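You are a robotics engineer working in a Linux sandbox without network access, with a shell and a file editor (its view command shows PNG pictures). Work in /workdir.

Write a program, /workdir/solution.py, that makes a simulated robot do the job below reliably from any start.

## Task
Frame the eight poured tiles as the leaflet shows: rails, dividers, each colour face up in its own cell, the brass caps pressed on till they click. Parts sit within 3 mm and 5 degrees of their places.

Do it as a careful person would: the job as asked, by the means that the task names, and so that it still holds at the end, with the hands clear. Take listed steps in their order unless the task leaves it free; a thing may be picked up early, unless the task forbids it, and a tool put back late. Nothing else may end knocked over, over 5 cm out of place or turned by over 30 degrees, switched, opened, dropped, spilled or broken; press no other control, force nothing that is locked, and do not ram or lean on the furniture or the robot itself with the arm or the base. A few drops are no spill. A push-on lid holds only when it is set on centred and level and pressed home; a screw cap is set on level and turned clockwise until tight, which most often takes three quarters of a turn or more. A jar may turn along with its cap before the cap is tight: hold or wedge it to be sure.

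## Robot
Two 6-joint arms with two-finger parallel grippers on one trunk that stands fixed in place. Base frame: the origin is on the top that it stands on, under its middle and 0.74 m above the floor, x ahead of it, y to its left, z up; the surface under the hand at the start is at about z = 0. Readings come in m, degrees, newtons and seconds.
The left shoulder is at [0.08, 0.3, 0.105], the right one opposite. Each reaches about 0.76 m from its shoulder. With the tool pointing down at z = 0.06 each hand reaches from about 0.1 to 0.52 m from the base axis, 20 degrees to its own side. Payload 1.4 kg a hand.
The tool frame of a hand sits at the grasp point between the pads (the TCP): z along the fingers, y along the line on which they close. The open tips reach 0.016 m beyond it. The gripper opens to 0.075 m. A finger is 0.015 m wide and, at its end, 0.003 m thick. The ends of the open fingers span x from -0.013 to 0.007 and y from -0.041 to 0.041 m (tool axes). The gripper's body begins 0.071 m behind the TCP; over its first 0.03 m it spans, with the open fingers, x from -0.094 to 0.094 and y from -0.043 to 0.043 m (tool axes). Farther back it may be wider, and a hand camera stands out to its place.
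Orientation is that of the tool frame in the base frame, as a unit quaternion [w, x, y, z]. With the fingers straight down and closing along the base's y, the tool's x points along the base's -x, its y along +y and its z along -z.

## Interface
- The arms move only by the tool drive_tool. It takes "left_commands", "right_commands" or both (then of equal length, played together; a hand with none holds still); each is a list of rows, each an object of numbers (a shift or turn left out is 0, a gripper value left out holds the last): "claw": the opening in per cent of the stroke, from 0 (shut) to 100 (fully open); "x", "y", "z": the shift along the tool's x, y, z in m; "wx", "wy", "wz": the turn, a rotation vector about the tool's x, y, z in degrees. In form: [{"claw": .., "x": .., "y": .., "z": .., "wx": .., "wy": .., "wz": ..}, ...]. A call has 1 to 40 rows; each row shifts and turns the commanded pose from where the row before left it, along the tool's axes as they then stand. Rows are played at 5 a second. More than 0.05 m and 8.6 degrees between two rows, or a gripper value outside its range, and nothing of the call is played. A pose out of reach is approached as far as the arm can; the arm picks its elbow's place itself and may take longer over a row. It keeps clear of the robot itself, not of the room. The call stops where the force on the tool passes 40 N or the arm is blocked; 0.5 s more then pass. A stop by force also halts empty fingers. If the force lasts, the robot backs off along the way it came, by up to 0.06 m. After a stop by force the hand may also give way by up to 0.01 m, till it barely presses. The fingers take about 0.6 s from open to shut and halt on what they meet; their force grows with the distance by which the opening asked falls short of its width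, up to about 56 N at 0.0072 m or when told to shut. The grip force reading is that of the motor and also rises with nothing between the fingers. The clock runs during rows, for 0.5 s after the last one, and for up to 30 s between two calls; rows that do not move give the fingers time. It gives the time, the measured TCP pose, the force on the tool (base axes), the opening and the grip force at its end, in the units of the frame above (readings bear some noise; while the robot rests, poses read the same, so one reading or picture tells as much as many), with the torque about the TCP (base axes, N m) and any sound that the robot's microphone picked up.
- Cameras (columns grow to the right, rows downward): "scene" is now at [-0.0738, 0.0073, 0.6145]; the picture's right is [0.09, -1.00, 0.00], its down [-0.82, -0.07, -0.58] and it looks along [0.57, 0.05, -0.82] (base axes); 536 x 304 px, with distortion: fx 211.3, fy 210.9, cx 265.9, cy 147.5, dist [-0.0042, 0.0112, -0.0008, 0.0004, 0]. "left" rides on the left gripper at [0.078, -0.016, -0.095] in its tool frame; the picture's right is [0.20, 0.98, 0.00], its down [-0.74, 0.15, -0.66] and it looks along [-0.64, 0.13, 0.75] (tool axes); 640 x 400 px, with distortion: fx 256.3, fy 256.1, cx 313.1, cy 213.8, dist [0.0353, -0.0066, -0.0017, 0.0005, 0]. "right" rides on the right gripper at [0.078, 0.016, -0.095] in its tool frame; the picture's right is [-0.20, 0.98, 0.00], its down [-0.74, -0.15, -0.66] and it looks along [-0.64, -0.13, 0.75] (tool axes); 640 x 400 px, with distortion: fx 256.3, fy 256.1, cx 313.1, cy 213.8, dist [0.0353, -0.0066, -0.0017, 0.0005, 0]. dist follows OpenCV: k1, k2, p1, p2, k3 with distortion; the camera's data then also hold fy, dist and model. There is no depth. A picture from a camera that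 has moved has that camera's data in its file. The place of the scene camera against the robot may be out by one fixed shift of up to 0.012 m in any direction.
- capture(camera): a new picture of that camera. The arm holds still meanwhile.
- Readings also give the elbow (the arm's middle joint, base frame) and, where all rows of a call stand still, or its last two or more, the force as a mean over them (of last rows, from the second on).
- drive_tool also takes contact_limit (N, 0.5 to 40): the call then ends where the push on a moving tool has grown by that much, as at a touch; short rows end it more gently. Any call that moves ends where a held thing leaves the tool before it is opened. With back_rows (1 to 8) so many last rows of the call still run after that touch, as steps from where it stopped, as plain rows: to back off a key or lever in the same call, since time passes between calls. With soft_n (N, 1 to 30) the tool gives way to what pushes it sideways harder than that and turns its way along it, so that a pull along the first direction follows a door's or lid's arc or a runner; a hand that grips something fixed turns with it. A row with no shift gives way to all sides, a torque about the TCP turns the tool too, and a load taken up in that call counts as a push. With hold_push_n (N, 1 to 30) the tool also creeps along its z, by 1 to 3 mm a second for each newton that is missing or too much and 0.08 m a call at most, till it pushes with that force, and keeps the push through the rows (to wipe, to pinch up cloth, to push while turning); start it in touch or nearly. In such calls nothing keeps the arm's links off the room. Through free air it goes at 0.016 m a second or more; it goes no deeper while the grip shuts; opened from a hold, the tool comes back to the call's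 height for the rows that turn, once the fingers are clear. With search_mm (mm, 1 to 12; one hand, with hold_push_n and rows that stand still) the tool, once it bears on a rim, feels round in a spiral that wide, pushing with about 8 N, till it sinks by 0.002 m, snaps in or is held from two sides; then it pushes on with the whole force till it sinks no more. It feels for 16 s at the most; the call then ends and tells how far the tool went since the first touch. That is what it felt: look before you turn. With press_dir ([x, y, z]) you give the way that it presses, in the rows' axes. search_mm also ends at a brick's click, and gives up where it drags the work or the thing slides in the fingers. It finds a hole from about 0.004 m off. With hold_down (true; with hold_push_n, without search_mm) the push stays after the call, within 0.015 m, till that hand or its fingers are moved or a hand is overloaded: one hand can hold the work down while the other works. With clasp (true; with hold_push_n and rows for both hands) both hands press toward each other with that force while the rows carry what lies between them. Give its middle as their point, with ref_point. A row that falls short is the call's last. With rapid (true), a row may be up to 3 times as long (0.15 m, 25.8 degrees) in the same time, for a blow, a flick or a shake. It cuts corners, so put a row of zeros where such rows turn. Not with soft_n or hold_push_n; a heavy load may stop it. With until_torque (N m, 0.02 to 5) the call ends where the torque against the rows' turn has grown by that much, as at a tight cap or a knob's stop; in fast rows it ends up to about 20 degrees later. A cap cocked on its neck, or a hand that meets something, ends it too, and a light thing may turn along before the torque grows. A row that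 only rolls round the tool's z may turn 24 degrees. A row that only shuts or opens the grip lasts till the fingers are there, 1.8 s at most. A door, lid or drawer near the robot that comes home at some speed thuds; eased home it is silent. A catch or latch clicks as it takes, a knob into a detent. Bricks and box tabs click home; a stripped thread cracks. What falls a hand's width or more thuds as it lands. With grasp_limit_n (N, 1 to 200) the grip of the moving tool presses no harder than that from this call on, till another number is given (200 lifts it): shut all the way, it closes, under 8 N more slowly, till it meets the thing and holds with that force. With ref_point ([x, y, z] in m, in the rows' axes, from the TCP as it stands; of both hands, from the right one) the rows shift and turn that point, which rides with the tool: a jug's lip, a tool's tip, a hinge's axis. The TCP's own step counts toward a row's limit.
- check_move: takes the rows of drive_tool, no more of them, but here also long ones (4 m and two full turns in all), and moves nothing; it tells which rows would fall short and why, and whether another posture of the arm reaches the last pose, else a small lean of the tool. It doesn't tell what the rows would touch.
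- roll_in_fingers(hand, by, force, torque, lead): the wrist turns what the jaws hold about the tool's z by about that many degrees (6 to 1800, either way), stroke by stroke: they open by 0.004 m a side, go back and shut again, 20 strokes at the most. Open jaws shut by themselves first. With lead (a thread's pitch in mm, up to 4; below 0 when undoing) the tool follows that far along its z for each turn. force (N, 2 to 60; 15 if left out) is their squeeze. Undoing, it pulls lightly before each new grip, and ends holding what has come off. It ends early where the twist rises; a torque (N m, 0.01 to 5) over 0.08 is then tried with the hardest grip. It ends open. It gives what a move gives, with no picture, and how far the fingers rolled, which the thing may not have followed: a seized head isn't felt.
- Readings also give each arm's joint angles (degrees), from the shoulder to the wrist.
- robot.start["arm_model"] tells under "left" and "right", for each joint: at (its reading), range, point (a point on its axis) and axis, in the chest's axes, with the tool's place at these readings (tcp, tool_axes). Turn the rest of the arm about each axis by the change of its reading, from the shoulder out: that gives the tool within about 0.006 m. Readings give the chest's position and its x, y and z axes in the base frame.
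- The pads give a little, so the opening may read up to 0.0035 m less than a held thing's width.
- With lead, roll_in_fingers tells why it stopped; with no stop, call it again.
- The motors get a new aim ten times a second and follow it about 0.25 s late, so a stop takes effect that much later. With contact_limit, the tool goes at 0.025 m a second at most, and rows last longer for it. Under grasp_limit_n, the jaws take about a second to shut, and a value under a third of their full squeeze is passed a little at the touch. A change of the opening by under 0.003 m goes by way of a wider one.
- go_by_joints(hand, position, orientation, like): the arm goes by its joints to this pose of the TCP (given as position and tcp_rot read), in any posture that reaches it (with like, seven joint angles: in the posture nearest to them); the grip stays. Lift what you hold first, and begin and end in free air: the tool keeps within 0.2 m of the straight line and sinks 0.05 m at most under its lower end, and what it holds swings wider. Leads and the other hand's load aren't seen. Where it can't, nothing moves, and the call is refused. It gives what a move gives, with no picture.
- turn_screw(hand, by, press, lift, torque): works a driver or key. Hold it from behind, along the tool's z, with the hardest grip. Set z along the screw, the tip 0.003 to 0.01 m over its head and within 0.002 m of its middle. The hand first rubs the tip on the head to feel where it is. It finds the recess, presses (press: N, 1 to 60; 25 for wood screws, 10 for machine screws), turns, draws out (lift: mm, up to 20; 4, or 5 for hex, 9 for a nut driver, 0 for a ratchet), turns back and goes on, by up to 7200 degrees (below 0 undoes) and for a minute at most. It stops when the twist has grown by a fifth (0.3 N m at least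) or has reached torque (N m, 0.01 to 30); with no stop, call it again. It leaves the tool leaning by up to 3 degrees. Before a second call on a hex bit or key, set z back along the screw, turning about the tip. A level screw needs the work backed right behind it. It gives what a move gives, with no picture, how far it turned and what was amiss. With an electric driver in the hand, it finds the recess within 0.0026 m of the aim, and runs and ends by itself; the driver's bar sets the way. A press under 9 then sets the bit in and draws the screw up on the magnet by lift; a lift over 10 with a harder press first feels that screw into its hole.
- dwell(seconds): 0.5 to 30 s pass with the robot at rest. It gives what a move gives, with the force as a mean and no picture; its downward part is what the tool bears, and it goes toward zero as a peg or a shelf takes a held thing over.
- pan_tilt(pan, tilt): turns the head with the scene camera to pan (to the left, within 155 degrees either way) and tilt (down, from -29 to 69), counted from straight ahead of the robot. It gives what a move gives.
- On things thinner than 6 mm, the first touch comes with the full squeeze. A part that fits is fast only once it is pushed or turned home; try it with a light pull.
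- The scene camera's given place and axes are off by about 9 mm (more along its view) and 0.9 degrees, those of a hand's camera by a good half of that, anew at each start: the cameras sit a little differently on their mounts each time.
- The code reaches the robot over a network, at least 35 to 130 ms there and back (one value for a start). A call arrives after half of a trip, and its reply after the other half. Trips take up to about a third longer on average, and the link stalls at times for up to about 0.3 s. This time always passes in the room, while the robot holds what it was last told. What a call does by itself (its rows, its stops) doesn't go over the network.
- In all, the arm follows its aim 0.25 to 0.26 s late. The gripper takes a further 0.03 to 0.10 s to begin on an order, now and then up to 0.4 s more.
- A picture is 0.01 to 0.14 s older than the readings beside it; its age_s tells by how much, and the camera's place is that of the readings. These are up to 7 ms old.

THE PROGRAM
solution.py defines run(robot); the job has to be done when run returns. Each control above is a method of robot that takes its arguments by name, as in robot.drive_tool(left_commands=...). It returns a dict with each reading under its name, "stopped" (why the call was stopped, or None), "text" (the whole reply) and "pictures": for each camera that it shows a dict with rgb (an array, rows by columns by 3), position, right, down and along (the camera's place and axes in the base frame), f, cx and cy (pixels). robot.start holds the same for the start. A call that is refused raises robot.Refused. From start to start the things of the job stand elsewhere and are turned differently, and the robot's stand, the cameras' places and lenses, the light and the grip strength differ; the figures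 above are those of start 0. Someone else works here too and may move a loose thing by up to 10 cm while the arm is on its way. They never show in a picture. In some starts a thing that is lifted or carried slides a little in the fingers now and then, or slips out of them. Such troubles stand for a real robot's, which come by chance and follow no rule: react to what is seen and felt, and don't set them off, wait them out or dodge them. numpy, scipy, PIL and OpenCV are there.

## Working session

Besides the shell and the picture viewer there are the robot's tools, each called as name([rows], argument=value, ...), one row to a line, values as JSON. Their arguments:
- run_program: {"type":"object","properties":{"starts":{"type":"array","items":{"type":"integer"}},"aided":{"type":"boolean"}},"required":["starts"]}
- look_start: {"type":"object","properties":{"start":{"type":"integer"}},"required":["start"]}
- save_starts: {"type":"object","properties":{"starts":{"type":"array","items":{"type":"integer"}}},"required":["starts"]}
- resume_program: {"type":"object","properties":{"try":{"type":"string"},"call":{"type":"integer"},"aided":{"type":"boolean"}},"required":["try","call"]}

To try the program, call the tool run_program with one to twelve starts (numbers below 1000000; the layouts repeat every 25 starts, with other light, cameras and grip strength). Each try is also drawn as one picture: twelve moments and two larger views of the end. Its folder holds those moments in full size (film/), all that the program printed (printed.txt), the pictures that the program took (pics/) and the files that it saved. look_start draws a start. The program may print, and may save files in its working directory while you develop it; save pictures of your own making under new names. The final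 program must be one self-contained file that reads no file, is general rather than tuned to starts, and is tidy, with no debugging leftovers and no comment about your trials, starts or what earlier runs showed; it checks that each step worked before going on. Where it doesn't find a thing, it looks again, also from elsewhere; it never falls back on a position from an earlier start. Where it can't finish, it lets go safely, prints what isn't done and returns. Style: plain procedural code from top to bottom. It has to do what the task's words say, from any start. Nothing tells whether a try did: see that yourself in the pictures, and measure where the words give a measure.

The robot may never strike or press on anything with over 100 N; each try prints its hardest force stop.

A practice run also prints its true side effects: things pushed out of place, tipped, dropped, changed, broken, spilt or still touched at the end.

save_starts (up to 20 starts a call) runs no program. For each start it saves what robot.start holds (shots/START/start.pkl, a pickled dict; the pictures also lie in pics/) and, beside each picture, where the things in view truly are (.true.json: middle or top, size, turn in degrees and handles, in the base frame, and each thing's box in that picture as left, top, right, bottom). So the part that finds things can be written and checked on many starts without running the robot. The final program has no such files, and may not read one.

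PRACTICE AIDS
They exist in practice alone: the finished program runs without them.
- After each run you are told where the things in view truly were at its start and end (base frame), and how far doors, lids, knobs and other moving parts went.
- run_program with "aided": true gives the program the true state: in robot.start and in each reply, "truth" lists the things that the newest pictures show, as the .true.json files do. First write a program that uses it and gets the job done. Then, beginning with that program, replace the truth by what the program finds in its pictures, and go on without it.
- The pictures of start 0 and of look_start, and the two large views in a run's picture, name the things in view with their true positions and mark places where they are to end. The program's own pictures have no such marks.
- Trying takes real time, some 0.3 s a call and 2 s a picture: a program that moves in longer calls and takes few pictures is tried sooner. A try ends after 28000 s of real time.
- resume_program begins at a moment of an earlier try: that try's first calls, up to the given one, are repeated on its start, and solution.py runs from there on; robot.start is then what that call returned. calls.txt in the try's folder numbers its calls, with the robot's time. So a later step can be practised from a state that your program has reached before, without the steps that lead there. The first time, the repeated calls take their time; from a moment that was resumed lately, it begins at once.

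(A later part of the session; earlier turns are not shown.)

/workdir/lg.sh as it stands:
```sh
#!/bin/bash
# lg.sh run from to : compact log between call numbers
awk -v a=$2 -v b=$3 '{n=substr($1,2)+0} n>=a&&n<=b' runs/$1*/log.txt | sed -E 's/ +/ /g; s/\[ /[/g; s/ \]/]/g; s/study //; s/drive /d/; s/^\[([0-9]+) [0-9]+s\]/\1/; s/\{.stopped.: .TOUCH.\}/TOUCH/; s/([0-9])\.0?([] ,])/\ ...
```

```bash
cd /workdir; cat src/p5_move.py; cat src/p9_run.py
```

```text
# ---------------------------------------------------------------- clearance

TALL = 0.2
PEGS = np.array([(x, y, 14) for x in (69, -69) for y in (133, -133)]) * MM
# Where the fingers pinch a thing, in the tool's frame.
TIPS = np.array([[0, 0, 0.011]])
# Balls (x, y, z, radius) in the tool's frame; a finger's y counts from its pad outward.
FINGER_BALLS = np.array([(6, 2, 15, 1), (-4, 2, 15, 1), (5, 3, 4, 2), (-4, 3, 4, 2), (-13, 3, 4, 2),
                         (4, 4, -9, 3), (-9, 4, -9, 3), (-22, 4, -9, 3), (0, 8, -27, 7), (-18, 8, -27, 7),
                         (-36, 8, -27, 7), (-10, 15, -54, 18), (-70, 25, -62, 22)]) * MM
BODY_BALLS = np.array([(-43, 0, -100, 45), (-43, 0, -140, 35), (30, 0, -92, 22), (80, 12, -95, 21),
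                       (80, -12, -95, 21)]) * MM
# The balls by which the robot keeps a hand clear of itself.
GUARD_BALLS = np.array([(-35, 0, -82, 65), (82, 19, -126, 11), (82, -19, -126, 11), (-1, 0, -35, 23), (-51, 0, -58, 30)]) * MM


def hand_balls(opening):
    return np.vstack([(FINGER_BALLS + (0, opening / 2, 0, 0)) * (1, side, 1, 1) for side in (-1, 1)] + [BODY_BALLS])


def thing_balls(kind, frame):
    """Small balls that fill a thing's lower rim, in the frame that its pose is given in."""
    half = HALF[kind] - 3 * MM
    points = [(x, y, -half[2]) for x in np.linspace(-half[0], half[0], int(half[0] / 0.008) + 2) for y in (-half[1], half[1])]
    return np.c_[apply(frame, np.array(points)), np.full(len(points), 3 * MM)]


def obstacles(but=None):
    pegs = [{"kind": "peg", "pose": world["board"]["pose"] @ pose(place)} for place in PEGS]
    return standing(but) + pegs + racks()


def tall_distance(points):
    """Distance to the rack and to whatever stands where the table is not bare. The leaflet behind the nest leans back."""
    behind = np.clip(points[..., 0] - world["nest"]["pose"][0, 3] - 0.1, 0, 0.5 * np.abs(points[..., 2]))
    return np.minimum(np.maximum(room_at(points - behind[..., None] * X), points[..., 2] - TALL), distance_to(racks(), points))


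def foot_of(hand):
    return apply(step(world[hand]["errors"][10:16]), world[hand]["points"][:1])[0] * (1, 1, 0)


def rod_distance(points, start, end):
    span = (end - start)[..., None, :]
    offsets = points - start[..., None, :]
    share = np.clip((offsets * span).sum(-1, keepdims=True) / (span * span).sum(-1, keepdims=True), 0, 1)
    return np.linalg.norm(offsets - share * span, axis=-1)


def body_distance(arm, joints, balls):
    """Least distance from balls on the tool to the robot's upper arm, its two feet and its post."""
    tool, links, _ = chain(arm, joints)
    points = apply(tool, balls[:, :3])
    feet = [world[hand]["points"][0] * (1, 1, 0) + (0.007, 0, 0.046) for hand in HANDS]
    rods = [(foot - 0.073 * Y, foot + 0.073 * Y, 0.04) for foot in feet]
    rods += [(-0.005 * X, -0.005 * X + 0.6 * Z, 0.05), (links[..., 1, :], links[..., 2, :], 0.05)]
    return (np.min([rod_distance(points, start, end) - radius for start, end, radius in rods], 0) - balls[:, 3]).min(-1)


def clearances(hand, joints, balls, things):
    """For each posture, the least distance to the table, to these things, and to tall things and the robot."""
    tool, links, _ = true_chain(world[hand], joints)
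    points, radii = apply(tool, balls[:, :3]), balls[:, 3]
    low, near = points[..., 2] - radii < 0.07, np.ones(points.shape[:-1])
    near[low] = distance_to(things, points[low])
    forearm = np.concatenate([np.linspace(links[..., 2, :], links[..., 3, :], 6, axis=-2), links[..., 4:, :]], -2)
    post = (foot_of("left") + foot_of("right")) / 2 - X * 0.06
    around = np.min([(tall_distance(points) - radii).min(-1), tall_distance(forearm).min(-1) - 0.04,
                     rod_distance(forearm, post, post + 0.6 * Z).min(-1) - 0.08,
                     body_distance(world[hand], joints, np.vstack([GUARD_BALLS, balls[balls[:, 3] < 4 * MM]]))], 0)
    return np.minimum((points[..., 2] - radii).min(-1), forearm[..., 2].min(-1) - 0.035), (near - radii).min(-1), around


# ---------------------------------------------------------------- moving

PARK = np.radians([-145, 15, 50, 80, 90, 0])
STROKE = 0.075


def order(control, **arguments):
    """Works one of the robot's controls and notes the readings."""
    reply = getattr(world["robot"], control)(**arguments)
    world["clicks"] += "snap" in str(reply.get("heard"))
    if "left_position" in reply:
        world["reply"] = reply
        for hand in HANDS:
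            axes = Rotation.from_quat(np.roll(reply[hand + "_tcp_rot"], -1)).as_matrix()
            guess = np.radians(reply[hand + "_joint angles"])[JOINTS]
            world[hand]["joints"] = solve(world[hand], pose(reply[hand + "_position"], axes), guess, chain)[0]
            if reply["stopped"]:
                world[hand]["aim"] = world[hand]["joints"]
    return reply


def tool_pose(hand):
    return true_chain(world[hand], world[hand]["joints"])[0]


def opening_of(hand):
    return world["reply"][hand + "_opening"]


def held_by(hand):
    return next((thing for thing in world["things"] if thing["state"] == hand), None)


def pose_of(thing):
    return tool_pose(thing["state"]) @ thing["pose"] if thing["state"] in HANDS else thing["pose"]


def rows_along(hand, path, pace):
    """Rows that take the tool along a path of joint angles; at pace 1 they are about as long as allowed."""
    arm = world[hand]
    path = np.vstack([arm["aim"], path])
    dense = np.concatenate(np.linspace(path[:-1], path[1:], 30, axis=1))
    frames = chain(arm, dense)[0]
    lengths = np.linalg.norm((gap(frames[:-1], frames[1:]) / spread(45, 7.7)).reshape(-1, 2, 3), axis=2).max(1)
    counts = np.r_[0, np.cumsum(lengths / pace + 1e-9)]
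    marks = np.linspace(0, counts[-1], int(counts[-1]) + 2)
    frames = chain(arm, np.transpose([np.interp(marks, counts, column) for column in dense.T]))[0]
    steps = gap(np.eye(4), inverse(frames[:-1]) @ frames[1:]) / (1, 1, 1, DEG, DEG, DEG)
    return [dict(zip(("x", "y", "z", "wx", "wy", "wz"), row.tolist())) for row in steps]


def play(hand, rows, **options):
    """Plays rows. Tells whether they ended at a touch; any other stop is a failure."""
    for first in range(0, len(rows), 40):
        reply = order("drive_tool", **{hand + "_commands": rows[first:first + 40]}, **options)
        if reply["stopped"]:
            if "contact_limit" not in options:
                raise Failed(f"the {hand} arm stopped: {reply['stopped']}")
            return True
    return False


def follow(hand, path, pace, **options):
    """Moves along a path of joint angles. The arm ends a little off at random, so its aim follows only in part."""
    arm = world[hand]
    far = np.abs(path[-1] - arm["aim"]).max() > 10 * DEG
    touched = play(hand, rows_along(hand, path, pace), **options)
    goal = true_chain(arm, path[-1])[0]
    short = any("out of reach" in key for key in world["reply"]) and not is_near(tool_pose(hand), goal, 4, 2)
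    arm["awkward"] += [goal] * (short and not touched)
    arm["aim"] = arm["joints"] if touched or far or short else path[-1] + 0.4 * (arm["joints"] - path[-1])
    return touched


def set_claw(hand, opening, force=200):
    play(hand, [{"claw": float(np.clip(100 * opening / STROKE, 0, 100))}, {}], grasp_limit_n=force)


def trace(hand, frames, pace, **options):
    """Takes the tool through true poses that lie close together."""
    joints, room = solve(world[hand], frames, world[hand]["joints"])
    if room.min() < -0.5 * DEG:
        world[hand]["awkward"].append(frames[-1])
        raise Failed(f"the {hand} arm can't reach that far")
    return follow(hand, joints, pace, **options)


def glide(hand, goal, pace=0.3, **options):
    """Takes the tool straight to a true pose."""
    start = tool_pose(hand)
    return trace(hand, moved(start, gap(start, goal) * np.linspace(0.25, 1, 4)[:, None]), pace, **options)


def outward(hand, places):
    way = (places - foot_of(hand)) * (1, 1, 0)
    return way / np.linalg.norm(way, axis=-1, keepdims=True)


def above(hand, frame, lift):
    """Joint angles for the tool this far over a pose, with the fingers leaning outward if the arm needs that."""
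    leans = np.cross(outward(hand, frame[:3, 3]), Z) * np.arange(0, 30, 2)[:, None] * DEG
    joints, room = solve(world[hand], moved(frame, np.c_[np.tile(Z * lift, (len(leans), 1)), leans]))
    if room.max() < -0.5 * DEG:
        raise Failed(f"the {hand} arm can't get over that place")
    return joints[np.argmax(np.minimum(room, 2 * DEG))]


def rise(hand, lift, pace=0.4):
    start = tool_pose(hand)
    follow(hand, [above(hand, start, lift * share) for share in (0.25, 0.5, 1)], pace)


def route(hand, goal):
    """A short path of joint angles to a goal that keeps the arm and its load clear of everything."""
    start, load, things = world[hand]["joints"], held_by(hand), obstacles()
    balls = hand_balls(opening_of(hand))[np.r_[0, 4:13, 13, 17:31]]
    balls = np.vstack([balls, thing_balls(load["kind"], load["pose"])]) if load else balls
    shares = np.linspace(0, 1, 13)[1:, None]
    limits = world[hand]["range"] + (2 * DEG, -2 * DEG)
    limits[2, 0] = PARK[2]

    def margin(joints):
        table, near, around = clearances(hand, joints, balls, things)
        return np.minimum(np.minimum(table - 0.01, near), around)

    ends = margin(np.array([start, goal]))
    far = np.abs(goal - start).max()
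    best = (-np.inf, None)
    for count, scatter in ((1, 0), (24, 4), (40, 10), (60, 20), (90, 35), (120, 35), (120, 50)):
        vias = np.linspace(start, goal, 4)[1:3] + scatter * DEG * (
            world["random"].normal(size=(count, 2, 6)) * (0.7, 0.6, 0.6, 0.6, 0.1, 0.7 * min(far, 1))
            - world["random"].random((count, 1, 1)) * (0, 1.5, -0.3, 0, 0, 0))
        corners = np.concatenate([np.tile(start, (count, 1, 1)), np.clip(vias, *limits.T), np.tile(goal, (count, 1, 1))], 1)
        paths = (corners[:, :-1, None] + shares * np.diff(corners, axis=1)[:, :, None]).reshape(count, -1, 6)
        needed = np.minimum(ends[0] - 2 * MM + 0.03 * np.abs(paths - start).max(-1),
                            ends[1] - 2 * MM + 0.03 * np.abs(paths - goal).max(-1))
        lack = np.minimum(margin(paths) - np.minimum(needed, 0.018), 0).min(1)
        scores = 1000 * lack - np.linalg.norm(np.diff(corners, axis=1) * (1, 2, 1, 0.5, 0.5, 0.3), axis=2).sum(1)
        best = max(best, (scores.max(), corners[scores.argmax(), 1:]), key=lambda entry: entry[0])
        if lack[scores.argmax()] > -0.2 * MM:
            return best[1]
    if lack.max() < -8 * MM:
        raise Failed(f"no clear way for the {hand} arm")
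    return best[1]


def is_parked(hand):
    return np.abs(world[hand]["joints"] - PARK).max() < 20 * DEG


def park(hands):
    for hand in hands:
        if not is_parked(hand):
            follow(hand, route(hand, PARK), 1)


def travel(hand, goal):
    """Takes an arm to these joint angles, after the other arm has made room."""
    park([other for other in HANDS if other != hand])
    for _ in range(3):
        follow(hand, route(hand, goal), 0.7 if held_by(hand) else 1)
        if is_near(tool_pose(hand), true_chain(world[hand], goal)[0], 12, 4):
            return
    raise Failed(f"the {hand} arm did not get to its place")


def look(camera):
    view = make_view(camera, order("capture", camera=camera)["pictures"][camera])
    if camera != "scene":
        world[camera]["joints"] = view["joints"]
    view["matched"] = world["nest"]["state"] != "lost" and study(view)
    return view


# ---------------------------------------------------------------- the job

def loose(kind):
    return [thing for thing in standing() if upright(thing["kind"]) == kind and thing["state"] == "loose"]


def carry(thing, plan):
    """Takes a thing from under the hand to its place or to a spot on the way."""
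    grip(thing, plan)
    rise(plan["hand"], 0.035)
    check_load(plan["hand"])
    if "place" in plan:
        set_in(thing, plan)
    else:
        put_down(plan["hand"], plan["spot"], plan["path"])


def make_room(thing, place):
    """Moves a loose part that is in the way of taking a thing."""
    other = blocker_of(thing, place)
    plan = other and approach(other, dict(open_places())[upright(other["kind"])], thing)
    if not plan:
        thing["state"] = "lost"
        raise Failed(f"there is no way to take the {thing['kind']}")
    carry(other, plan)


def urgency(thing, place):
    """Of the parts of a kind, one that lies on the nest comes first, then the one that is easiest to set."""
    cost = min(make_plan(thing, place)["cost"], 20) if thing["kind"] in PARTS else 0
    return 30 * (distance_to([world["nest"]], apply(thing["pose"], spine(thing["kind"])) * (1, 1, 0)).min() < 0) - cost


def bring(kind, place):
    """Fills one place with a part of this kind."""
    if kind == "short divider" and off_line(place) > MM:
        adjust(world["long divider"])
    for _ in range(8):
        for thing in world["things"]:
            if thing["state"] == "lost" or thing["state"] == "missing" and upright(thing["kind"]) == kind:
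                search(thing)
        if not loose(kind):
            raise Failed(f"a {kind} can't be found")
        thing = max(loose(kind), key=lambda thing: urgency(thing, place))
        plan = approach(thing, place)
        if plan:
            carry(thing, plan)
        else:
            make_room(thing, place)
        if thing["state"] == "set":
            return
    raise Failed(f"the {kind} did not get near its place")


def recover():
    """Gets both hands free and clear after a step has failed."""
    for hand in HANDS:
        thing = held_by(hand)
        if thing and not is_gripped(hand, thing["kind"]):
            thing.update(pose=pose_of(thing), state="lost")
            set_claw(hand, 2 * HALF[thing["kind"]][1] + 0.01)
        if tool_pose(hand)[2, 3] < 0.06:
            rise(hand, 0.03)
        if held_by(hand):
            set_aside(hand)


def open_places():
    filled = [thing for thing in standing()[2:] if thing["state"] == "set"]
    return [(kind, place) for places in STEPS for kind, place in places if not any(
        thing["kind"] == kind and np.allclose(thing["place"][:3, 3], place[:3, 3]) for thing in filled)]


def look_over():
    """Looks the full frame over from close by, and centres the tiles that their neighbours have pushed aside."""
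    tiles = [thing for thing in standing() if thing["kind"] in TILES]
    for tile in tiles:
        loosen(tile["slot"], spread((0.5, 0.5, 0), (0, 0, 0.5)))
    for point in apply(world["board"]["pose"], np.outer((0.065, -0.065), Y)):
        glance(sorted(HANDS, key=is_parked), point, 0.12)
    for tile in tiles:
        if tile["state"] == "set" and off_centre(tile, tile["place"]) > 2.3 * MM:
            adjust(tile)


def work():
    """Fills the places in order, then looks the frame over. A step that fails is tried again, a few times."""
    failures, checked = 0, False
    while open_places() or not checked:
        try:
            if failures:
                recover()
            if open_places():
                bring(*open_places()[0])
            else:
                look_over()
                checked = True
            failures = 0
        except (Failed, ValueError, world["robot"].Refused) as trouble:
            failures += 1
            if failures > 8:
                raise
            print(f"Trying again: {trouble}")


def run(robot):
    set_up(robot)
    try:
        survey()
        work()
    except (Failed, ValueError, robot.Refused) as trouble:
        print(f"Stopped: {trouble}. Not in place: {', '.join(kind for kind, _ in open_places())}")
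    try:
        recover()
        park(HANDS)
    except (Failed, ValueError, robot.Refused) as trouble:
        print(f"The hands may not be clear: {trouble}")
```

```bash
cd /workdir; cat src/p3_filter.py; cat dev/rec.py; cat dev/loader.py dev/loader_rails.py dev/loader_prov.py; cat dev/wstat.py; cat dev/replay.py; du -sh runs/* | sort -h | tail -20
```

```text
# ---------------------------------------------------------------- the filter

KINDS = ["nest", "board"] + ["long rail"] * 2 + ["short rail"] * 2 + ["cap"] * 4 + ["long divider"]
KINDS += ["short divider"] * 3 + list(TILES)
VIEW_SPREAD = spread(0.12, 0.05)
BOARD_PLAY = spread((0.45, 0.45, 0.05), (0.02, 0.02, 0.15))
UNSEEN = {"samples": 0, "agreement": 0.0, "worse half": 0.0, "ends": 0.0}
world = {}


def set_up(robot):
    """Everything that the program knows lives in world; each arm, thing and the head own a slot in the filter."""
    start = robot.start
    world.update(robot=robot, reply=start, clicks=0, random=np.random.default_rng(0), head={"errors": np.zeros(6)},
                 bare=np.zeros(MAP_SIZE, np.uint8), room=np.full(MAP_SIZE, -1.0), fixtures=[])
    world["things"] = [dict(UNSEEN, kind=kind, state="lost", pose=np.eye(4), touched=False, moves=0, finds=[])
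                       for kind in KINDS]
    world.update({kind: world["things"][KINDS.index(kind)] for kind in ("nest", "board", "long divider")})
    for hand in HANDS:
        arm = world[hand] = make_arm(start, hand)
        arm["joints"] = arm["aim"] = arm["rest joints"] = arm["at"]
        arm["nominal mount"] = arm["mount"] = inverse(arm["tool"]) @ given_pose(start["pictures"][hand])
    spreads = []
    for owner, own in [(world[hand], ERROR_SPREAD) for hand in HANDS] + [(world["head"], spread((7, 7, 14), 0.6))] + [
            (thing, spread(1, 1)) for thing in world["things"]]:
        owner["slot"] = np.arange(len(own)) + len(spreads)
        spreads += list(own)
    world["doubt"] = np.diag(np.square(spreads))


def forget(slot, spreads):
    world["doubt"][slot, :] = world["doubt"][:, slot] = 0
    loosen(slot, spreads)


def loosen(slot, spreads):
    world["doubt"][slot, slot] += spreads ** 2


def grip_doubt(thing, spreads):
    """Doubt of a held thing that may have moved by so much about the point where it is pinched, in the tool's axes."""
    link = carry_over(inverse(thing["pose"]) @ pose(TIPS[0]))
    return link * spreads ** 2 @ link.T


def loosen_grip(thing, spreads):
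    world["doubt"][np.ix_(thing["slot"], thing["slot"])] += grip_doubt(thing, spreads)


def lay(thing, frame, shift=4.0, angle=4.0):
    """Notes that a thing lies flat at about this pose."""
    thing.update(state="loose", pose=flat_pose(*frame[:3, 3], yaw_of(frame)))
    forget(thing["slot"], spread((shift, shift, 0.05), (0.03, 0.03, angle)))


def tie(thing, frame, anchor, spreads):
    """Notes that a thing sits at this pose on another, give or take so much."""
    thing.update(state="set", pose=anchor["pose"] @ frame)
    link, doubt = carry_over(inverse(frame)), world["doubt"]
    doubt[thing["slot"]] = link @ doubt[anchor["slot"]]
    doubt[:, thing["slot"]] = doubt[:, anchor["slot"]] @ link.T
    loosen(thing["slot"], spreads)


def jolt_board():
    """The board may have moved within the little play of its nest, and what is set on it moves along."""
    board, links = world["board"], np.zeros((len(world["doubt"]), 6))
    for thing in world["things"][1:]:
        if thing["state"] == "set":
            links[thing["slot"]] = carry_over(inverse(thing["pose"]) @ board["pose"]) * (1, 1, 0, 0, 0, 1)
            loosen(thing["slot"], spread((0.2, 0.2, 0), (0, 0, 0.1)) * (thing is not board))
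    shift_estimate(0.4 * links @ gap(np.eye(4), inverse(board["pose"]) @ world["nest"]["pose"]))
    kept = np.eye(len(links))
    kept[:, board["slot"]] -= 0.4 * links
    world["doubt"] = kept @ world["doubt"] @ kept.T + 0.64 * links * BOARD_PLAY ** 2 @ links.T


def shift_estimate(change):
    for owner in (world["left"], world["right"], world["head"]):
        owner["errors"] = owner["errors"] + change[owner["slot"]]
    for thing in world["things"]:
        thing["pose"] = thing["pose"] @ step(change[thing["slot"]])


def age_rest(arm, joints):
    """The part of an arm's error that varies with place is forgotten as the arm travels."""
    way = gap(chain(arm, arm["rest joints"])[0], chain(arm, joints)[0])
    kept = np.exp(-np.linalg.norm(way / spread(150, 45)) - 0.02)
    rest = arm["slot"][-6:]
    arm["errors"] = np.r_[arm["errors"][:-6], arm["errors"][-6:] * kept]
    arm["rest joints"] = joints
    world["doubt"][rest, :] *= kept
    world["doubt"][:, rest] *= kept
    loosen(rest, REST_SPREAD * np.sqrt(1 - kept ** 2))
    loosen(arm["slot"], ERROR_SPREAD * 0.004)


def camera_pose(view):
    if view["camera"] == "scene":
        return view["given"] @ step(world["head"]["errors"])
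    arm = world[view["camera"]]
    return true_chain(arm, view["joints"])[0] @ arm["mount"]


def camera_effects(view):
    """Step of the camera, in its own axes, for each number in the filter."""
    effects = np.zeros((6, len(world["doubt"])))
    if view["camera"] == "scene":
        effects[:, world["head"]["slot"]] = np.eye(6)
    else:
        arm = world[view["camera"]]
        effects[:, arm["slot"]] = carry_over(inverse(arm["mount"])) @ error_effects(arm, view["joints"])
    return effects


def hand_masks(view):
    if view["camera"] == "scene":
        return []
    tool = inverse(world[view["camera"]]["mount"])
    return [(FINGER_MASKS[side], tool @ pose(Y * side * view["opening"] / 2), None) for side in (-1, 1)] + [
        (PALM_MASK, tool, None)]


def bodies_in(view):
    """What should show in a view. The pose of a held thing is kept in the frame of its tool."""
    outer, bodies = inverse(camera_pose(view)), []
    for thing in world["things"]:
        if thing["state"] == view["camera"]:
            bodies.append((SHAPES[thing["kind"]], inverse(world[thing["state"]]["mount"]) @ thing["pose"], thing))
        elif thing["state"] in ("loose", "set"):
            frame = outer @ thing["pose"]
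            reach = 0.7 if view["camera"] != "scene" else 2
            if -0.1 < frame[2, 3] and np.linalg.norm(frame[:3, 3]) < reach:
                bodies.append((SHAPES[thing["kind"]], frame, thing))
    fixtures = [(SHAPES[fixture["kind"]], outer @ fixture["pose"], False) for fixture in world["fixtures"]]
    return bodies + fixtures + hand_masks(view)


def scene_of(view):
    return view, inverse(camera_pose(view)), bodies_in(view)


def tint(colours):
    """Colours in a space where distance tells how unlike they are."""
    logs = np.log(np.asarray(colours, np.float32) + 15)
    return logs @ np.array([[0.23, 2, 0], [0.23, -2, 2], [0.23, 0, -2]], np.float32)


def aim_roughly(view):
    """Searches the camera poses that the filter allows for the one whose colours agree best with the picture."""
    height, width = view["image"].shape[:2]
    grid = np.stack(np.meshgrid(np.arange(0, width, 4), np.arange(0, height, 4)), -1)
    rays, bodies = to_rays(view, grid), bodies_in(view)
    depth, colours, owners = cast(rays, bodies)
    riding = np.array([use is None or use and use["state"] in HANDS for _, _, use in bodies] + [False])[owners]
    telling = np.array([bool(use) for _, _, use in bodies] + [False])[owners] & ~riding
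    telling &= np.linalg.norm(tint(colours) - tint(TABLE), axis=1) > 0.35
    chosen = world["random"].permutation(np.flatnonzero(telling))[:500]
    effects = camera_effects(view)
    allowed = effects @ world["doubt"] @ effects.T
    if len(chosen) < 20:
        return np.zeros(len(world["doubt"]))
    points, wanted = np.c_[rays[chosen], np.ones(len(chosen))] * depth[chosen, None], tint(colours[chosen])
    image = tint(cv2.GaussianBlur(view["image"], (0, 0), 1.5))
    image[cv2.resize(riding.reshape(grid.shape[:2]).astype(np.uint8), (width, height)) > 0] = 0
    mean, cloud = np.zeros(6), allowed * 1.5
    for _ in range(10):
        tries = world["random"].multivariate_normal(mean, cloud, 500, method="cholesky")
        seen = sample(image, project(view, apply(inverse(step(tries)), points)))
        best = tries[np.argsort(-np.exp(-((seen - wanted) ** 2).sum(-1) / 0.15).sum(1))[:35]]
        mean, cloud = best.mean(0), np.cov(best.T) * 1.2 + cloud * 0.15
    return world["doubt"] @ effects.T @ np.linalg.solve(allowed, mean)


def fit_edges(view, change, things):
    """Moves the estimate till the edges of these things meet. Notes how well each agrees, and gives the new doubt."""
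    doubt, effects, wanted = world["doubt"], camera_effects(view), [id(thing) for thing in things]
    shift_estimate(change)
    for thing in world["things"]:
        thing.update(UNSEEN)
    for reach, scale in stages_for(view):
        bodies = [(shape, frame, use and id(use) in wanted and use) for shape, frame, use in bodies_in(view)]
        samples, misses, likeness = match_edges(view, bodies, reach, scale)
        numbers = np.unique(samples[:, 5]).astype(int)
        if not len(numbers):
            return doubt
        links, slopes = np.zeros((len(numbers), 6, len(doubt))), np.zeros((len(samples), len(numbers), 6))
        members = samples[:, 5] == numbers[:, None]
        for i, number in enumerate(numbers):
            _, frame, thing = bodies[number]
            links[i] = -carry_over(inverse(frame)) @ effects * (thing["state"] not in HANDS)
            links[i, :, thing["slot"]] += np.eye(6)
            slopes[members[i], i] = edge_slopes(view, samples[members[i]], frame)
        crosswise = is_crosswise(slopes.sum(1))
        links, slopes = links.reshape(-1, len(doubt)), slopes.reshape(len(samples), -1)
        allowed = links @ doubt @ links.T + np.diag(np.tile(VIEW_SPREAD, len(numbers)) ** 2)
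        whole, left = misses + slopes @ (links @ change), misses
        sizes, trusted = tolerances(view, samples), np.ones(len(samples), bool)
        for width in np.geomspace(reach, 0.5 * scale + 0.1 * reach, 8):
            weighted = weigh(samples, slopes, likeness * trusted, left / (width * sizes), scale)
            blend = np.linalg.inv(np.eye(len(allowed)) + weighted @ slopes @ allowed)
            pull = blend @ weighted @ whole
            left = whole - slopes @ (allowed @ pull)
            agreeing = (likeness > 0.45) & (np.abs(left) < sizes)
            shares = (members & agreeing).sum(1) / members.sum(1)
            trusted = (shares > 0.4) @ members if reach <= 3 and width < 1.2 else trusted
        shift_estimate(doubt @ (links.T @ pull) - change)
        change = doubt @ (links.T @ pull)
    for number, own in zip(numbers, members):
        ahead = apply(inverse(bodies[number][1]), samples[:, :3])[:, 0] > 0
        *halves, ends = [(agreeing[own & part].sum() + 2) / ((own & part).sum() + 3) for part in (ahead, ~ahead, crosswise)]
        bodies[number][2].update({"samples": own.sum(), "agreement": agreeing[own].mean(), "worse half": min(halves),
                                  "ends": ends})
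    gain = links @ doubt
    doubt = doubt - gain.T @ blend @ weighted @ slopes @ gain
    return (doubt + doubt.T) / 2


def stages_for(view):
    """How far to seek edges, and how much to blur, in pixels, from coarse to fine."""
    return ((5, 1), (3, 1)) if view["camera"] == "scene" else ((16, 3), (10, 2), (5, 1), (3, 1))


def may_be_hidden(view, thing):
    """Whether something tall may stand between a hand's camera and a distant loose thing."""
    if view["camera"] == "scene" or thing["state"] != "loose":
        return False
    sight = np.linspace(camera_pose(view)[:3, 3], thing["pose"][:3, 3], 20)
    return np.linalg.norm(sight[-1] - sight[0]) > 0.22 and tall_distance(sight).min() < 0


def snapshot():
    return world["doubt"].copy(), [(owner, dict(owner)) for owner in [world[name] for name in HANDS + ("head",)] + world["things"]]


def restore(saved):
    world["doubt"] = saved[0].copy()
    for owner, old in saved[1]:
        owner.update(old)


def study(view):
    """Corrects the filter with a picture. Tells whether the picture could be matched with what is known."""
    before = snapshot()
    things = [thing for thing in world["things"] if not may_be_hidden(view, thing)]
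    effects, doubt = camera_effects(view), world["doubt"]
    blur = np.sqrt(np.diag(effects @ doubt @ effects.T) @ [25, 25, 10, 1, 1, 0.5]) * view["f"]
    for attempt in range(int(blur > 8), 3):
        new_doubt = fit_edges(view, aim_roughly(view) if attempt else np.zeros(len(doubt)), things)
        marks = np.array([(thing["samples"], thing["agreement"]) for thing in things if thing["state"] not in HANDS])
        view["agreement"] = marks.prod(1).sum() / max(marks[:, 0].sum(), 1)
        if view["agreement"] > 0.55 or marks[:, 0].sum() < 15 and not attempt:
            world["doubt"] = new_doubt
            return True
        restore(before)
    world["doubt"] = fit_edges(view, np.zeros(len(doubt)), [thing for thing in things if thing["state"] in HANDS])
    return False


def refit(view, thing, doubt, lift=0.0):
    """Seeks a thing within this doubt from many starts, and moves it if it clearly fits better there."""
    outer = inverse(world[thing["state"]]["mount"] if thing["state"] in HANDS else camera_pose(view))
    shape, others = SHAPES[thing["kind"]], [body for body in bodies_in(view) if body[2] is not thing]
    shifts = world["random"].multivariate_normal(np.r_[Z * lift, 0, 0, 0], doubt, 30, method="cholesky")
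    starts, before, needed = thing["pose"] @ step(shifts), snapshot(), max(thing["agreement"] + 0.18, 0.5)
    for stages, kept in ((((9, 1), (4, 1)), 4), (((6, 1), (3, 1), (3, 1)), 1)):
        fits = [fit_alone([(view, outer, others)], shape, start, doubt / 6, stages) for start in starts]
        fits.sort(key=lambda fit: -fit[1] * fit[2] / (fit[1] + 3))
        starts = [fit[0] for fit in fits[:kept]]
    if fits[0][2] > needed:
        thing["pose"] = fits[0][0]
        forget(thing["slot"], spread(0.05, 0.05))
        world["doubt"][np.ix_(thing["slot"], thing["slot"])] += doubt / 16
        study(view)
        if thing["agreement"] < needed:
            restore(before)


def evenly_lit(view):
    """The picture, scaled smoothly so that the table and the board have their own colours all over it."""
    image = view["rgb"].astype(np.float32)
    height, width = image.shape[:2]
    x, y = np.meshgrid(np.linspace(-1, 1, width), np.linspace(-height / width, height / width, height))
    terms = np.dstack([np.ones_like(x), x, y, x * x, x * y, y * y])
    rays = to_rays(view, np.stack(np.meshgrid(np.arange(0, width, 6), np.arange(0, height, 6)), -1))
    _, colours, owners = cast(rays, bodies_in(view))
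    camera = camera_pose(view)
    ways = np.c_[rays, np.ones(len(rays))] @ camera[:3, :3].T
    ground = camera[:2, 3] + ways[:, :2] * camera[2, 3] / np.maximum(-ways[:, 2:], 1e-3)
    table = (np.abs(ground - (0.35, world["nest"]["pose"][1, 3])) < (0.35, 0.5)).all(1)
    table &= (room_at(ground) > 0) | (not world["bare"].any())
    plain = (owners < 0) & table | (colours == COLOURS["wood"]).all(1)
    some = image[::6, ::6].reshape(-1, 3)
    ratios = np.log((some + 1) / colours)
    plain &= (np.ptp(ratios, axis=1) < 0.3) & (ratios.mean(1) > -0.7)
    if plain.sum() < 40:
        return image
    ratios, rows = ratios[plain], terms[::6, ::6].reshape(-1, 6)[plain]
    field = np.vstack([np.median(ratios, axis=0), np.zeros((5, 3))])
    for scatter in (0.2, 0.15, 0.1, 0.07, 0.07):
        weighted = rows.T / (1 + ((ratios - rows @ field) ** 2).sum(1) / scatter ** 2) ** 2
        field = np.linalg.solve(weighted @ rows + np.diag([0, 1, 1, 2, 2, 2]), weighted @ ratios)
    light = terms @ field
    bounded = np.clip(light.mean(2, keepdims=True), *np.percentile((rows @ field).mean(1), (1, 99)))
    return image / np.exp(bounded + np.median(rows @ field - (rows @ field).mean(1, keepdims=True), axis=0)).astype(np.float32)


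def make_view(camera, picture):
    view = dict(picture, camera=camera, given=given_pose(picture))
    if camera != "scene":
        arm = world[camera]
        view["opening"] = world["reply"][camera + "_opening"]
        view["joints"] = solve(arm, view["given"] @ inverse(arm["nominal mount"]), arm["joints"], chain)[0]
        age_rest(arm, view["joints"])
    view["image"] = evenly_lit(view)
    view["clear"] = clear_of_arms(view) if camera == "scene" else np.ones(view["image"].shape[:2], np.uint8)
    return view
# development wrapper: logs calls, draws overlays, saves the state for resuming
import pickle,copy,traceback,functools
LOG=open('log.txt','w');RAW=open('raw.pkl','wb')
def say(*a):
    print(f"[{Rec.n} {world['reply'].get('clock',0):.0f}s]",*a,file=LOG,flush=True)
class Rec:
    n=0;truth=[]
    def __init__(s,robot): s.r=robot;s.start=robot.start;s.Refused=robot.Refused
    def __getattr__(s,name):
        def f(**k):
            Rec.n+=1;r=getattr(s.r,name)(**k)
            if name!='capture': pickle.dump((Rec.n,name,k,{a:b for a,b in r.items() if a not in('pictures','truth','text')},{h:world[h]['aim'] for h in HANDS if h in world},sys._getframe(3).f_code.co_name,sys._getframe(5).f_code.co_name),RAW);RAW.flush()
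            if name=='capture': Rec.truth=r.get('truth') or []
            if name=='drive_tool':
                h='left' if 'left_commands' in k else 'right';R=k[h+'_commands'];o={a:b for a,b in k.items() if 'commands' not in a and a!='press_dir'}
                extra={a:b for a,b in r.items() if not a.startswith(('left_','right_','chest','head','text','truth','pictures','clock','stopped in','stops so')) and b and 'allow' not in a}
                if 'changed by as much' in extra.get('stopped',''): extra['stopped']='TOUCH'
                if o or extra or VERBOSE: say('drive',h[0],len(R),f"{np.linalg.norm([sum(x.get(c,0) for x in R) for c in 'xyz'])*1000:.1f}",*o.values(),'F',r[h+'_contact_force'],'op',r[h+'_opening'],extra or '')
            return r
        return f
VERBOSE=False
def save_state(tag):
    pickle.dump((Rec.n,{k:v for k,v in world.items() if k!='robot'}),open(f'state_{Rec.n:04d}_{tag}.pkl','wb'))
def errs(th):
    T=[t for t in Rec.truth if kind_of(t['name'])==upright(th['kind'])]
    if not T or th['state']=='lost': return ''
    P=pose_of(th);t=min(T,key=lambda t:np.linalg.norm(P[:3,3]-t['centre']));s=symmetry(th['kind'])/DEG
    return f"true z {t['centre'][2]*1000:.0f} t{t['tilt']}"
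_study=study
def study(view):
    pickle.dump(({'truth':Rec.truth,**{k:v for k,v in view.items() if k not in('image','chances')}},{k:v for k,v in world.items() if k not in('robot','bare','room','reply')}),open(f'view_{Rec.n:04d}.pkl','wb'))
    H=[t for t in world['things'] if t['state']==view['camera']];P0=H and H[0]['pose'];C0=camera_pose(view)
    ok=_study(view)
    bad=[f"{t['kind']}:{t['samples']}:{t['agreement']:.2f}" for t in world['things'] if t['state']!='lost' and t.get('samples',0)>15 and t['agreement']<.5]
    s=f"cam {np.linalg.norm(gap(C0,camera_pose(view))[:3])*1000:.1f}"
    if H:
        t=H[0];s+=f" held {t['samples']}:{t['agreement']:.2f}:{t['ends']:.2f} slid {np.round(gap(P0,t['pose'])/spread(1,1),1)[[0,2,4]]}"
        if CUR.get('place') is not None:
            g=gap(target_of(t,CUR['place']),pose_of(t))/spread(1,1)
            if np.abs(g[:2]).max()<20: s+=f" off {np.round(g,1)} {errs(t)}"
    say('study',view['camera'][0],'' if ok else 'UNMATCHED',f"{view['agreement']:.2f}",s,bad or '')
    cv2.imwrite(f"v{Rec.n:04d}.jpg",draw(view,1 if view['camera']!='scene' else 2),[cv2.IMWRITE_JPEG_QUALITY,90])
    return ok
CUR={}
def hook(name,before=None,after=None):
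    f=globals()[name]
    def g(*a,**k):
        if before: before(*a,**k)
        r=f(*a,**k)
        if after: after(r,*a,**k)
        return r
    globals()[name]=g
hook('bring',lambda kind,place:(CUR.clear(),say('=== BRING',kind,place[:2,3]*1000),save_state('bring')))
hook('choose_plan',after=lambda p,t,*a:say('plan',t['kind'],np.round(t['pose'][:2,3]*1000),desc(p),np.round(p['spot'][:3,3]*1000) if 'spot' in p else ''))
hook('set_in',lambda t,p:(CUR.update(place=p['place']),world.update(cur=(t,p)),save_state('set')))
hook('sits_well',after=lambda r,h,t,p:say('SITS',r,t['samples'],round(t['agreement'],2),round(t['worse half'],2),round(t['ends'],2),np.round(gap(world['board']['pose']@p,t['pose'])/spread(1,1),1),errs(t)))
hook('refit',lambda v,t,*n:CUR.update(P=t['pose'],a=t['agreement']),lambda r,v,t,*n:say('REFIT',t['kind'],round(CUR['a'],2),round(t['agreement'],2),np.round(gap(CUR['P'],t['pose'])/spread(1,1),1)))
hook('pinched',lambda k,f:say('pinch',np.round(f[:3,3]*1000,1),'op',[opening_of(h) for h in HANDS]))
hook('wiggle',lambda t,p,s:say('WIGGLE',round(s*1000,1)))
hook('adjust',lambda t:(CUR.update(place=t['place']),say('ADJUST',t['kind'],round(off_centre(t,t['place'])*1000,1))))
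hook('look_over',after=lambda r:say('FINAL',[round(float(np.linalg.norm((inverse(world['board']['pose']@t['place'])@t['pose'])[:2,3])*1000),1) for t in standing()[2:] if 'place' in t]))
hook('make_room',lambda t,p:say('MAKEROOM',t['kind']))
hook('peer_at',lambda p:say('PEER',p*1000))
hook('search',lambda t:say('SEARCH',t['kind'],t['pose'][:3,3]*1000))
def _exam(r,t,f):
    T=[x for x in Rec.truth if kind_of(x['name'])==upright(t['kind'])];T=sorted(T,key=lambda x:np.linalg.norm(f[:3,3]-x['centre']))[:1]
    say('EXAMINED',r,t['kind'],np.round(t['pose'][:3,3]*1000),'tilt',round(np.degrees(np.arccos(min(1,t['pose'][2,2])))),'from',np.round(f[:2,3]*1000),[(x['centre'],x['yaw'],x['tilt']) for x in T])
hook('examine',lambda t,f:(world.update(cur=(t,f)),save_state('exam')),_exam)
hook('put_down',lambda h,s,p:say('PUT',held_by(h)['kind'],len(p),np.round(s[:3,3]*1000)))
MAXFAIL=8
def dev_run(robot,body,state=None):
    t0=time.time();robot=Rec(robot)
    try:
        if state:
            Rec.n,w=pickle.load(open(state,'rb'));world.update(w,robot=robot);world.setdefault('clicks',0)
            for h in HANDS: world[h].setdefault('awkward',[])
            for t in world['things']: t.setdefault('ends',1)
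        else: set_up(robot)
        body()
    except Exception:
        say(traceback.format_exc());_print(traceback.format_exc()[-150:])
    save_state('end');say('real',time.time()-t0)
_print=print
def print(*a,**k):
    if 'file' in k: return _print(*a,**k)
    say('PRINT',*a);Rec.fails=getattr(Rec,'fails',0)+1
    if Rec.fails>MAXFAIL: raise RuntimeError('too many failures')
def layout_of(start):
    P=np.array([t['centre'] for t in start['truth']]);best=[]
    for n in range(25):
        j=json.load(open(f'/workdir/shots/{n}/pics/000_scene.true.json'));j=j if isinstance(j,list) else j['things']
        Q=np.array([t['centre'] for t in j]);best.append((np.linalg.norm(P[:,None]-Q,axis=2).min(1)<.004).sum())
    return int(np.argmax(best))
exec(open('/workdir/dev/dv.py').read())
exec(open('/workdir/dev/rec.py').read())
def body():
    survey();work();recover();park(HANDS);_print('ALL SET')
def run(robot):
    dev_run(robot,body)
exec(open('/workdir/dev/dv.py').read())
exec(open('/workdir/dev/rec.py').read())
def body():
    survey()
    del STEPS[2:]
    globals()['look_over']=lambda:None
    work();recover();park(HANDS);_print('ALL SET')
def run(robot):
    dev_run(robot,body)
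exec(open('/workdir/dev/dv.py').read())
import inspect
exec(inspect.getsource(set_in).replace('3.5 * MM * away','(3.5 if kind=="short rail" else -2.5) * MM * away'))
exec(open('/workdir/dev/rec.py').read())
def body():
    survey()
    del STEPS[2:]
    globals()['look_over']=lambda:None
    work();recover();park(HANDS);_print('ALL SET')
def run(robot):
    dev_run(robot,body)
import sys,glob,re,collections,numpy as np
W=collections.defaultdict(list);N=collections.defaultdict(list)
for f in sorted(sum([glob.glob('/workdir/runs/'+r+'*/log.txt') for r in sys.argv[1:]],[])):
    z=None;pend=None;n0=None;w=0
    for l in open(f):
        m=re.match(r'\[(\d+) ',l)
        if not m: continue
        if 'BRING' in l:
            k=l.split('BRING ')[1].split(' [')[0];k=k if ' ' in k or k=='cap' else 'tile'
        if ' pinch ' in l: n0=int(m[1])
        if 'SITS' in l and n0: N[k].append(int(m[1])-n0);n0=None
        if 'WIGGLE' in l or 'EASE' in l: pend=z;tag=k+(' ease' if 'EASE' in l else '')
        if ' off [' in l:
            z=float(l.split(' off [')[1].split(']')[0].split()[2])
            if pend is not None: W[tag].append((pend,z));pend=None
for k,v in W.items():
    v=np.array(v);print(k,len(v),'sank>3: %.2f'%(v[:,0]-v[:,1]>3).mean(),'in: %.2f'%(v[:,1]<(4.5 if k=='cap' else 2)).mean())
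for k,v in N.items(): print(k,len(v),'calls',np.percentile(v,[50,75,90,97,100]))
# replays the pictures of a held part with the present code: replay.py kind run...
exec(open('/workdir/dev/dv.py').read())
import re
if os.environ.get('PATCH'): exec(open(os.environ['PATCH']).read())
def sequences(run,kind):
    seqs=[];cur=None;last=''
    for l in open(run+'/log.txt'):
        m=re.match(r'\[(\d+) ',l)
        if not m: continue
        n=int(m[1])
        if 'BRING' in l: k=l.split('BRING ')[1].split(' [')[0];xy=np.array(l.split('[')[2].strip(']\n').split(),float)
        if ' pinch ' in l and k==kind: cur=[];seqs.append((xy,cur))
        if cur is not None and ('PRINT' in l or 'SITS' in l or 'PUT' in l): cur=None
        if cur is not None and 'study' in l and ' held ' in l and (not cur or cur[-1][0]!=n): cur.append((n,' 6 F' in last))
        if 'drive' in l: last=l
    return [s for s in seqs if len(s[1])>1]
def replay(run,kind,xy,seq,show=False):
    global look
    v=load_view(f'{run}/view_{seq[0][0]:04d}.pkl');hand=v['camera'];t=held_by(hand);out=[];ims=[]
    place=[p for S in STEPS for k,p in S if k==kind and np.allclose(p[:2,3]*1000,xy)][0]
    for i,(n,sunk) in enumerate(seq[:int(os.environ.get('N',9))]):
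        v=pickle.load(open(f'{run}/view_{n:04d}.pkl','rb'))[0];R=[]
        if sunk: jolt_board();loosen_grip(t,spread((0.3,0,0.3),(0,1.5,0)))
        def look(h):
            if i: age_rest(world[h],v['joints'])
            world[h]['joints']=v['joints'];v['image']=evenly_lit(v);study(v);R.append(t['pose']);return v
        world['reply'][hand+'_opening']=v['opening']
        try: check_load(hand)
        except Failed as e: print(e);break
        T=[x for x in v['truth'] if kind_of(x['name'])==kind];P=pose_of(t)
        if show: ims.append(draw(v,2)[:680,380:880])
        if not T or not i: continue
        T=min(T,key=lambda x:np.linalg.norm(P[:3,3]-x['centre']))
        L=[x['centre'] for x in v['truth'] if x['name']=='long frame rail' and abs(x['centre'][2]-.019)<.001]
        B=world['board']['pose'];est=(inverse(B)@P);tilt=np.degrees(np.arccos(min(1,est[2,2])))
        if np.abs(est[:2,3]-place[:2,3]).max()>.02: continue
        out.append([n,est[0,3]*1000-(T['centre'][0]*1000-(363.3 if B[0,3]>.338 else 313.3)),est[2,3]*1000+9-T['centre'][2]*1000,tilt-T['tilt'],t['agreement'],R[0] is not t['pose']])
    return np.array(out,float),ims
if __name__=='__main__':
    kind=sys.argv[1];A=[];t0=time.time()
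    for run in sorted(sum([glob.glob('/workdir/runs/'+r+'*') for r in sys.argv[2:]],[])):
        for xy,seq in sequences(run,kind):
            o,_=replay(run,kind,xy,seq)
            if len(o):
                A.append(o);print(run[-12:],seq[0][0],len(o),'x %.1f z %.1f tilt %.1f'%tuple(o[np.abs(o[:,1:4]).argmax(0),[1,2,3]]),'agree min %.2f'%o[:,4].min(),'refits',int(o[:,5].sum()))
    A=np.vstack(A);print(len(A),'rms',np.sqrt((A[:,1:4]**2).mean(0)),'mean',A[:,1:4].mean(0),'agree',A[:,4].mean().round(2),'refits',A[:,5].sum(),'time',round(time.time()-t0))
77M	runs/035_start235
78M	runs/034_start163
78M	runs/034_start211
79M	runs/034_start204
79M	runs/034_start213
84M	runs/035_start242
93M	runs/035_start230
96M	runs/035_start228
98M	runs/037_start260
100M	runs/037_start235
108M	runs/037_start240
108M	runs/037_start265
126M	runs/036_start242
132M	runs/036_start265
136M	runs/036_start260
137M	runs/036_start240
151M	runs/037_start267
190M	runs/036_start267
196M	runs/037_start242
249M	runs/036_start235
```

```bash
cd /workdir; ls runs | sed 's/_.*//' | uniq -c; for r in runs/0[0-2]* runs/03[0-4]*; do rm -rf $r/pics $r/v0*.jpg $r/film; done; du -sh /workdir; export OPENBLAS_NUM_THREADS=1; cat dev/base_short.txt | tail -40; ./lg.sh 037_start242 225 300 170
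```

```text
      1 004
      4 005
      3 006
     12 007
      1 009
      1 010
      1 011
      1 012
      1 013
      1 014
      1 015
      2 016
      4 017
      1 018
      6 019
      1 020
      1 021
      6 022
      6 023
      3 024
      6 025
     12 026
      5 027
      6 028
      6 029
      1 030
      2 031
      2 032
      2 033
      6 034
     12 035
      6 036
      6 037
3.1G	/workdir
036_start235 92 8 x -5.8 z 4.2 tilt 1.7 agree min 0.78 refits 1
036_start235 261 4 x 2.4 z 0.5 tilt -0.6 agree min 0.69 refits 0
036_start235 364 8 x 1.9 z 1.2 tilt -1.7 agree min 0.94 refits 0
036_start240 102 8 x -3.8 z 6.1 tilt 4.1 agree min 0.60 refits 2
036_start242 108 7 x 2.1 z 5.3 tilt -5.2 agree min 0.70 refits 0
036_start242 149 3 x 1.2 z -0.4 tilt -0.6 agree min 0.78 refits 0
036_start260 91 4 x -5.2 z 3.0 tilt 3.5 agree min 0.84 refits 2
036_start260 119 8 x 8.2 z -2.0 tilt -1.6 agree min 0.84 refits 0
036_start265 98 8 x -0.9 z 4.7 tilt 4.7 agree min 0.59 refits 2
036_start267 100 8 x 1.5 z -1.0 tilt -0.7 agree min 0.83 refits 0
036_start267 144 8 x -1.4 z 1.1 tilt -2.4 agree min 0.77 refits 0
036_start267 278 3 x 0.7 z 0.5 tilt 0.2 agree min 0.84 refits 0
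77 rms [2.73 2.6  1.49] mean [0.2  1.44 0.2 ] agree 0.87 refits 7.0 time 21
225 l 0.89 cam 0.8 held 82:0.78:0.89 slid [0 -0.4 -0.1] off [1.2 0.4 1.4 0.5 -0.2 0.1] true z 20 t1 
227 dl 2 0 200 F [0.9, -1, -0.3] op 0.0329 
229 dl 2 0 200 F [-0.8, 0.9, -0.4] op 0.0748 
231 l 0.97 cam 0.9 
231 SITS True 92 0.99 0.96 0.94 [-0.7 1.1 -0 -0 -0 -0.1] true z 19 t0
231 === BRING short rail [0 -133]
231 plan short rail [276 -188] r c0.6 p15 h-15 
232 dr 2 0 200 F [0.3, 1.4, -0.3] op 0.0437 
235 r 0.92 cam 1.3 
236 dr 2 0 200 F [-0.5, 0.7, 0.2] op 0.0328 
238 r 0.96 cam 0.4 
240 dr 3 11.5 12 F [-0.7, 1.5, 1.3] op 0.0328 
241 dr 2 0 200 F [-0.3, 0.9, 1.1] op 0.0208 
241 pinch [-13.8 1.3 17.7] op [0.0748, 0.0208]
243 r 0.98 cam 0.1 held 176:0.79:0.81 slid [-2.2 0.4 1.5] 
245 r 0.96 cam 1.5 held 175:0.70:0.72 slid [0.3 0.4 0.7] off [0.4 -2.1 29 -0.4 0.9 -0.6] true z 42 t7 
249 r 0.96 cam 0.7 held 173:0.79:0.77 slid [0.2 0.4 0.3] off [2.2 0.6 15.6 -0.2 -0.1 0.1] true z 29 t6 
250 dr 8 19.1 6 F [-0.3, -0.7, -1.2] op 0.0205 TOUCH
251 dr 7 17.1 6 F [-1.7, -1, 0.1] op 0.0205 TOUCH
252 r 0.96 cam 0.3 held 163:0.74:0.74 slid [0.3 0.5 0.1] off [2.1 0.7 12.7 -0.4 0.1 -0.1] true z 27 t5 
252 WIGGLE 3.0
253 dr 22 4.4 20 F [-0.5, -0.6, 6.4] op 0.0205 
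254 dr 5 13.2 6 F [-0.3, -1.7, 1.9] op 0.0205 TOUCH
255 dr 6 14.8 6 F [-2.3, -2.3, 0.1] op 0.0205 TOUCH
256 r 0.96 cam 0.2 held 173:0.73:0.72 slid [0.2 0.8 1] off [2.3 0.3 10.9 0.2 0.3 -0] true z 26 t5 
256 WIGGLE 3.0
257 dr 22 4.6 20 F [-2, -1.7, 7.5] op 0.0205 
258 dr 5 11.8 6 F [0.3, -1, 2.7] op 0.0205 TOUCH
259 dr 6 14 6 F [-1.4, -2, -0.4] op 0.0205 TOUCH
260 r 0.96 cam 0.2 held 175:0.73:0.77 slid [0.3 0.8 1.5] off [2.3 0.4 10.3 -0.3 1 -0.2] true z 26 t5 
265 r 0.97 cam 1 held 176:0.82:0.91 slid [0.4 0.7 0.7] off [1.7 -0.2 16 -0.2 0.3 -0.1] true z 33 t4 
266 dr 8 19.3 6 F [-1, -2.2, -0.3] op 0.0205 TOUCH
267 dr 6 14.5 6 F [-2.6, -1.1, -0.1] op 0.0205 TOUCH
268 r 0.94 cam 0.2 held 175:0.76:0.79 slid [0.4 0.6 1.2] off [1.9 -0.4 9.9 -0.2 1.1 -0.4] true z 27 t4 
268 WIGGLE 3.2
269 dr 24 4.8 20 F [-2.4, -2.8, 8.2] op 0.0205 
270 dr 5 10.7 6 F [1.3, -0.3, 3] op 0.0205 TOUCH
271 dr 5 12 6 F [-1.2, -1.6, 0.2] op 0.0205 TOUCH
272 r 0.96 cam 0.2 held 164:0.73:0.74 slid [0.3 0.8 2.9] off [2 -0.2 9.2 -0.2 2.3 -0.2] true z 27 t5 
277 r 0.96 cam 0.5 held 166:0.74:0.83 slid [0.4 0.4 0.6] off [1.1 0.1 16.8 -0.2 -0 -0.1] true z 34 t2 
278 dr 8 19.8 6 F [-0.9, -1.3, 0.8] op 0.0205 TOUCH
279 dr 6 14.5 6 F [-2.1, -2.2, -0.1] op 0.0205 TOUCH
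280 r 0.95 cam 0.6 held 154:0.76:0.78 slid [0.4 0.3 0.6] off [1.4 -0.6 10.7 -0.3 0.3 -0.3] true z 29 t2 
280 WIGGLE 3.4
281 dr 24 4.1 20 F [1.9, 0.4, 7.8] op 0.0205 
282 dr 5 11.4 6 F [-2.2, -2.3, 0.7] op 0.0205 TOUCH
283 dr 5 11.4 6 F [-2.2, -1.9, -0.5] op 0.0205 TOUCH
284 r 0.96 cam 0.5 held 112:0.80:0.94 slid [0.3 0.8 3.6] off [2.1 -0 7.9 -0.2 3.2 -0.4] true z 26 t5 
284 WIGGLE 3.4
285 dr 31 5.8 20 F [-1.3, -3, 10.6] op 0.0205 
286 dr 5 9.3 6 F [-1.5, -0.2, 0.1] op 0.0205 TOUCH
287 dr 4 8.5 6 F [1.3, 1.6, 2.1] op 0.0205 TOUCH
288 r 0.84 cam 1 held 95:0.64:0.85 slid [0.1 0 1.7] off [3.5 -0.6 4.7 -0 0.8 -0.2] true z 23 t3 
288 WIGGLE 6.4
289 dr 40 10.8 20 F [2.5, -1, 7.2] op 0.0205 
290 dr 5 6.2 20 F [-2.1, -3.4, 7.7] op 0.0205 
291 dr 4 5.8 6 F [-1.5, -2, 1.5] op 0.0205 TOUCH
292 dr 3 7.8 6 F [-0.5, -0.7, 2] op 0.0205 TOUCH
293 r 0.88 cam 0.6 held 77:0.69:0.84 slid [0.8 0.5 2] off [2.7 -0.3 3.9 -0.2 1 -0.3] true z 22 t2 
296 r 0.96 cam 0.3 held 106:0.84:0.96 slid [0.9 0.5 0.9] off [-2.2 0.6 15.7 0.1 1.1 -0] true z 35 t2 
297 dr 8 19.4 6 F [-1.3, -1.6, 0.2] op 0.0205 TOUCH
298 dr 7 17.6 6 F [-2.2, -2.8, -0.7] op 0.0205 TOUCH
299 r 0.86 cam 0.7 held 105:0.84:0.91 slid [0.2 0.2 0.4] off [2.1 2.2 14 0.2 -0 -0.3] true z 33 t1 
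299 WIGGLE 3.6
300 dr 26 5 20 F [1.5, 2.1, 6] op 0.0205 
```

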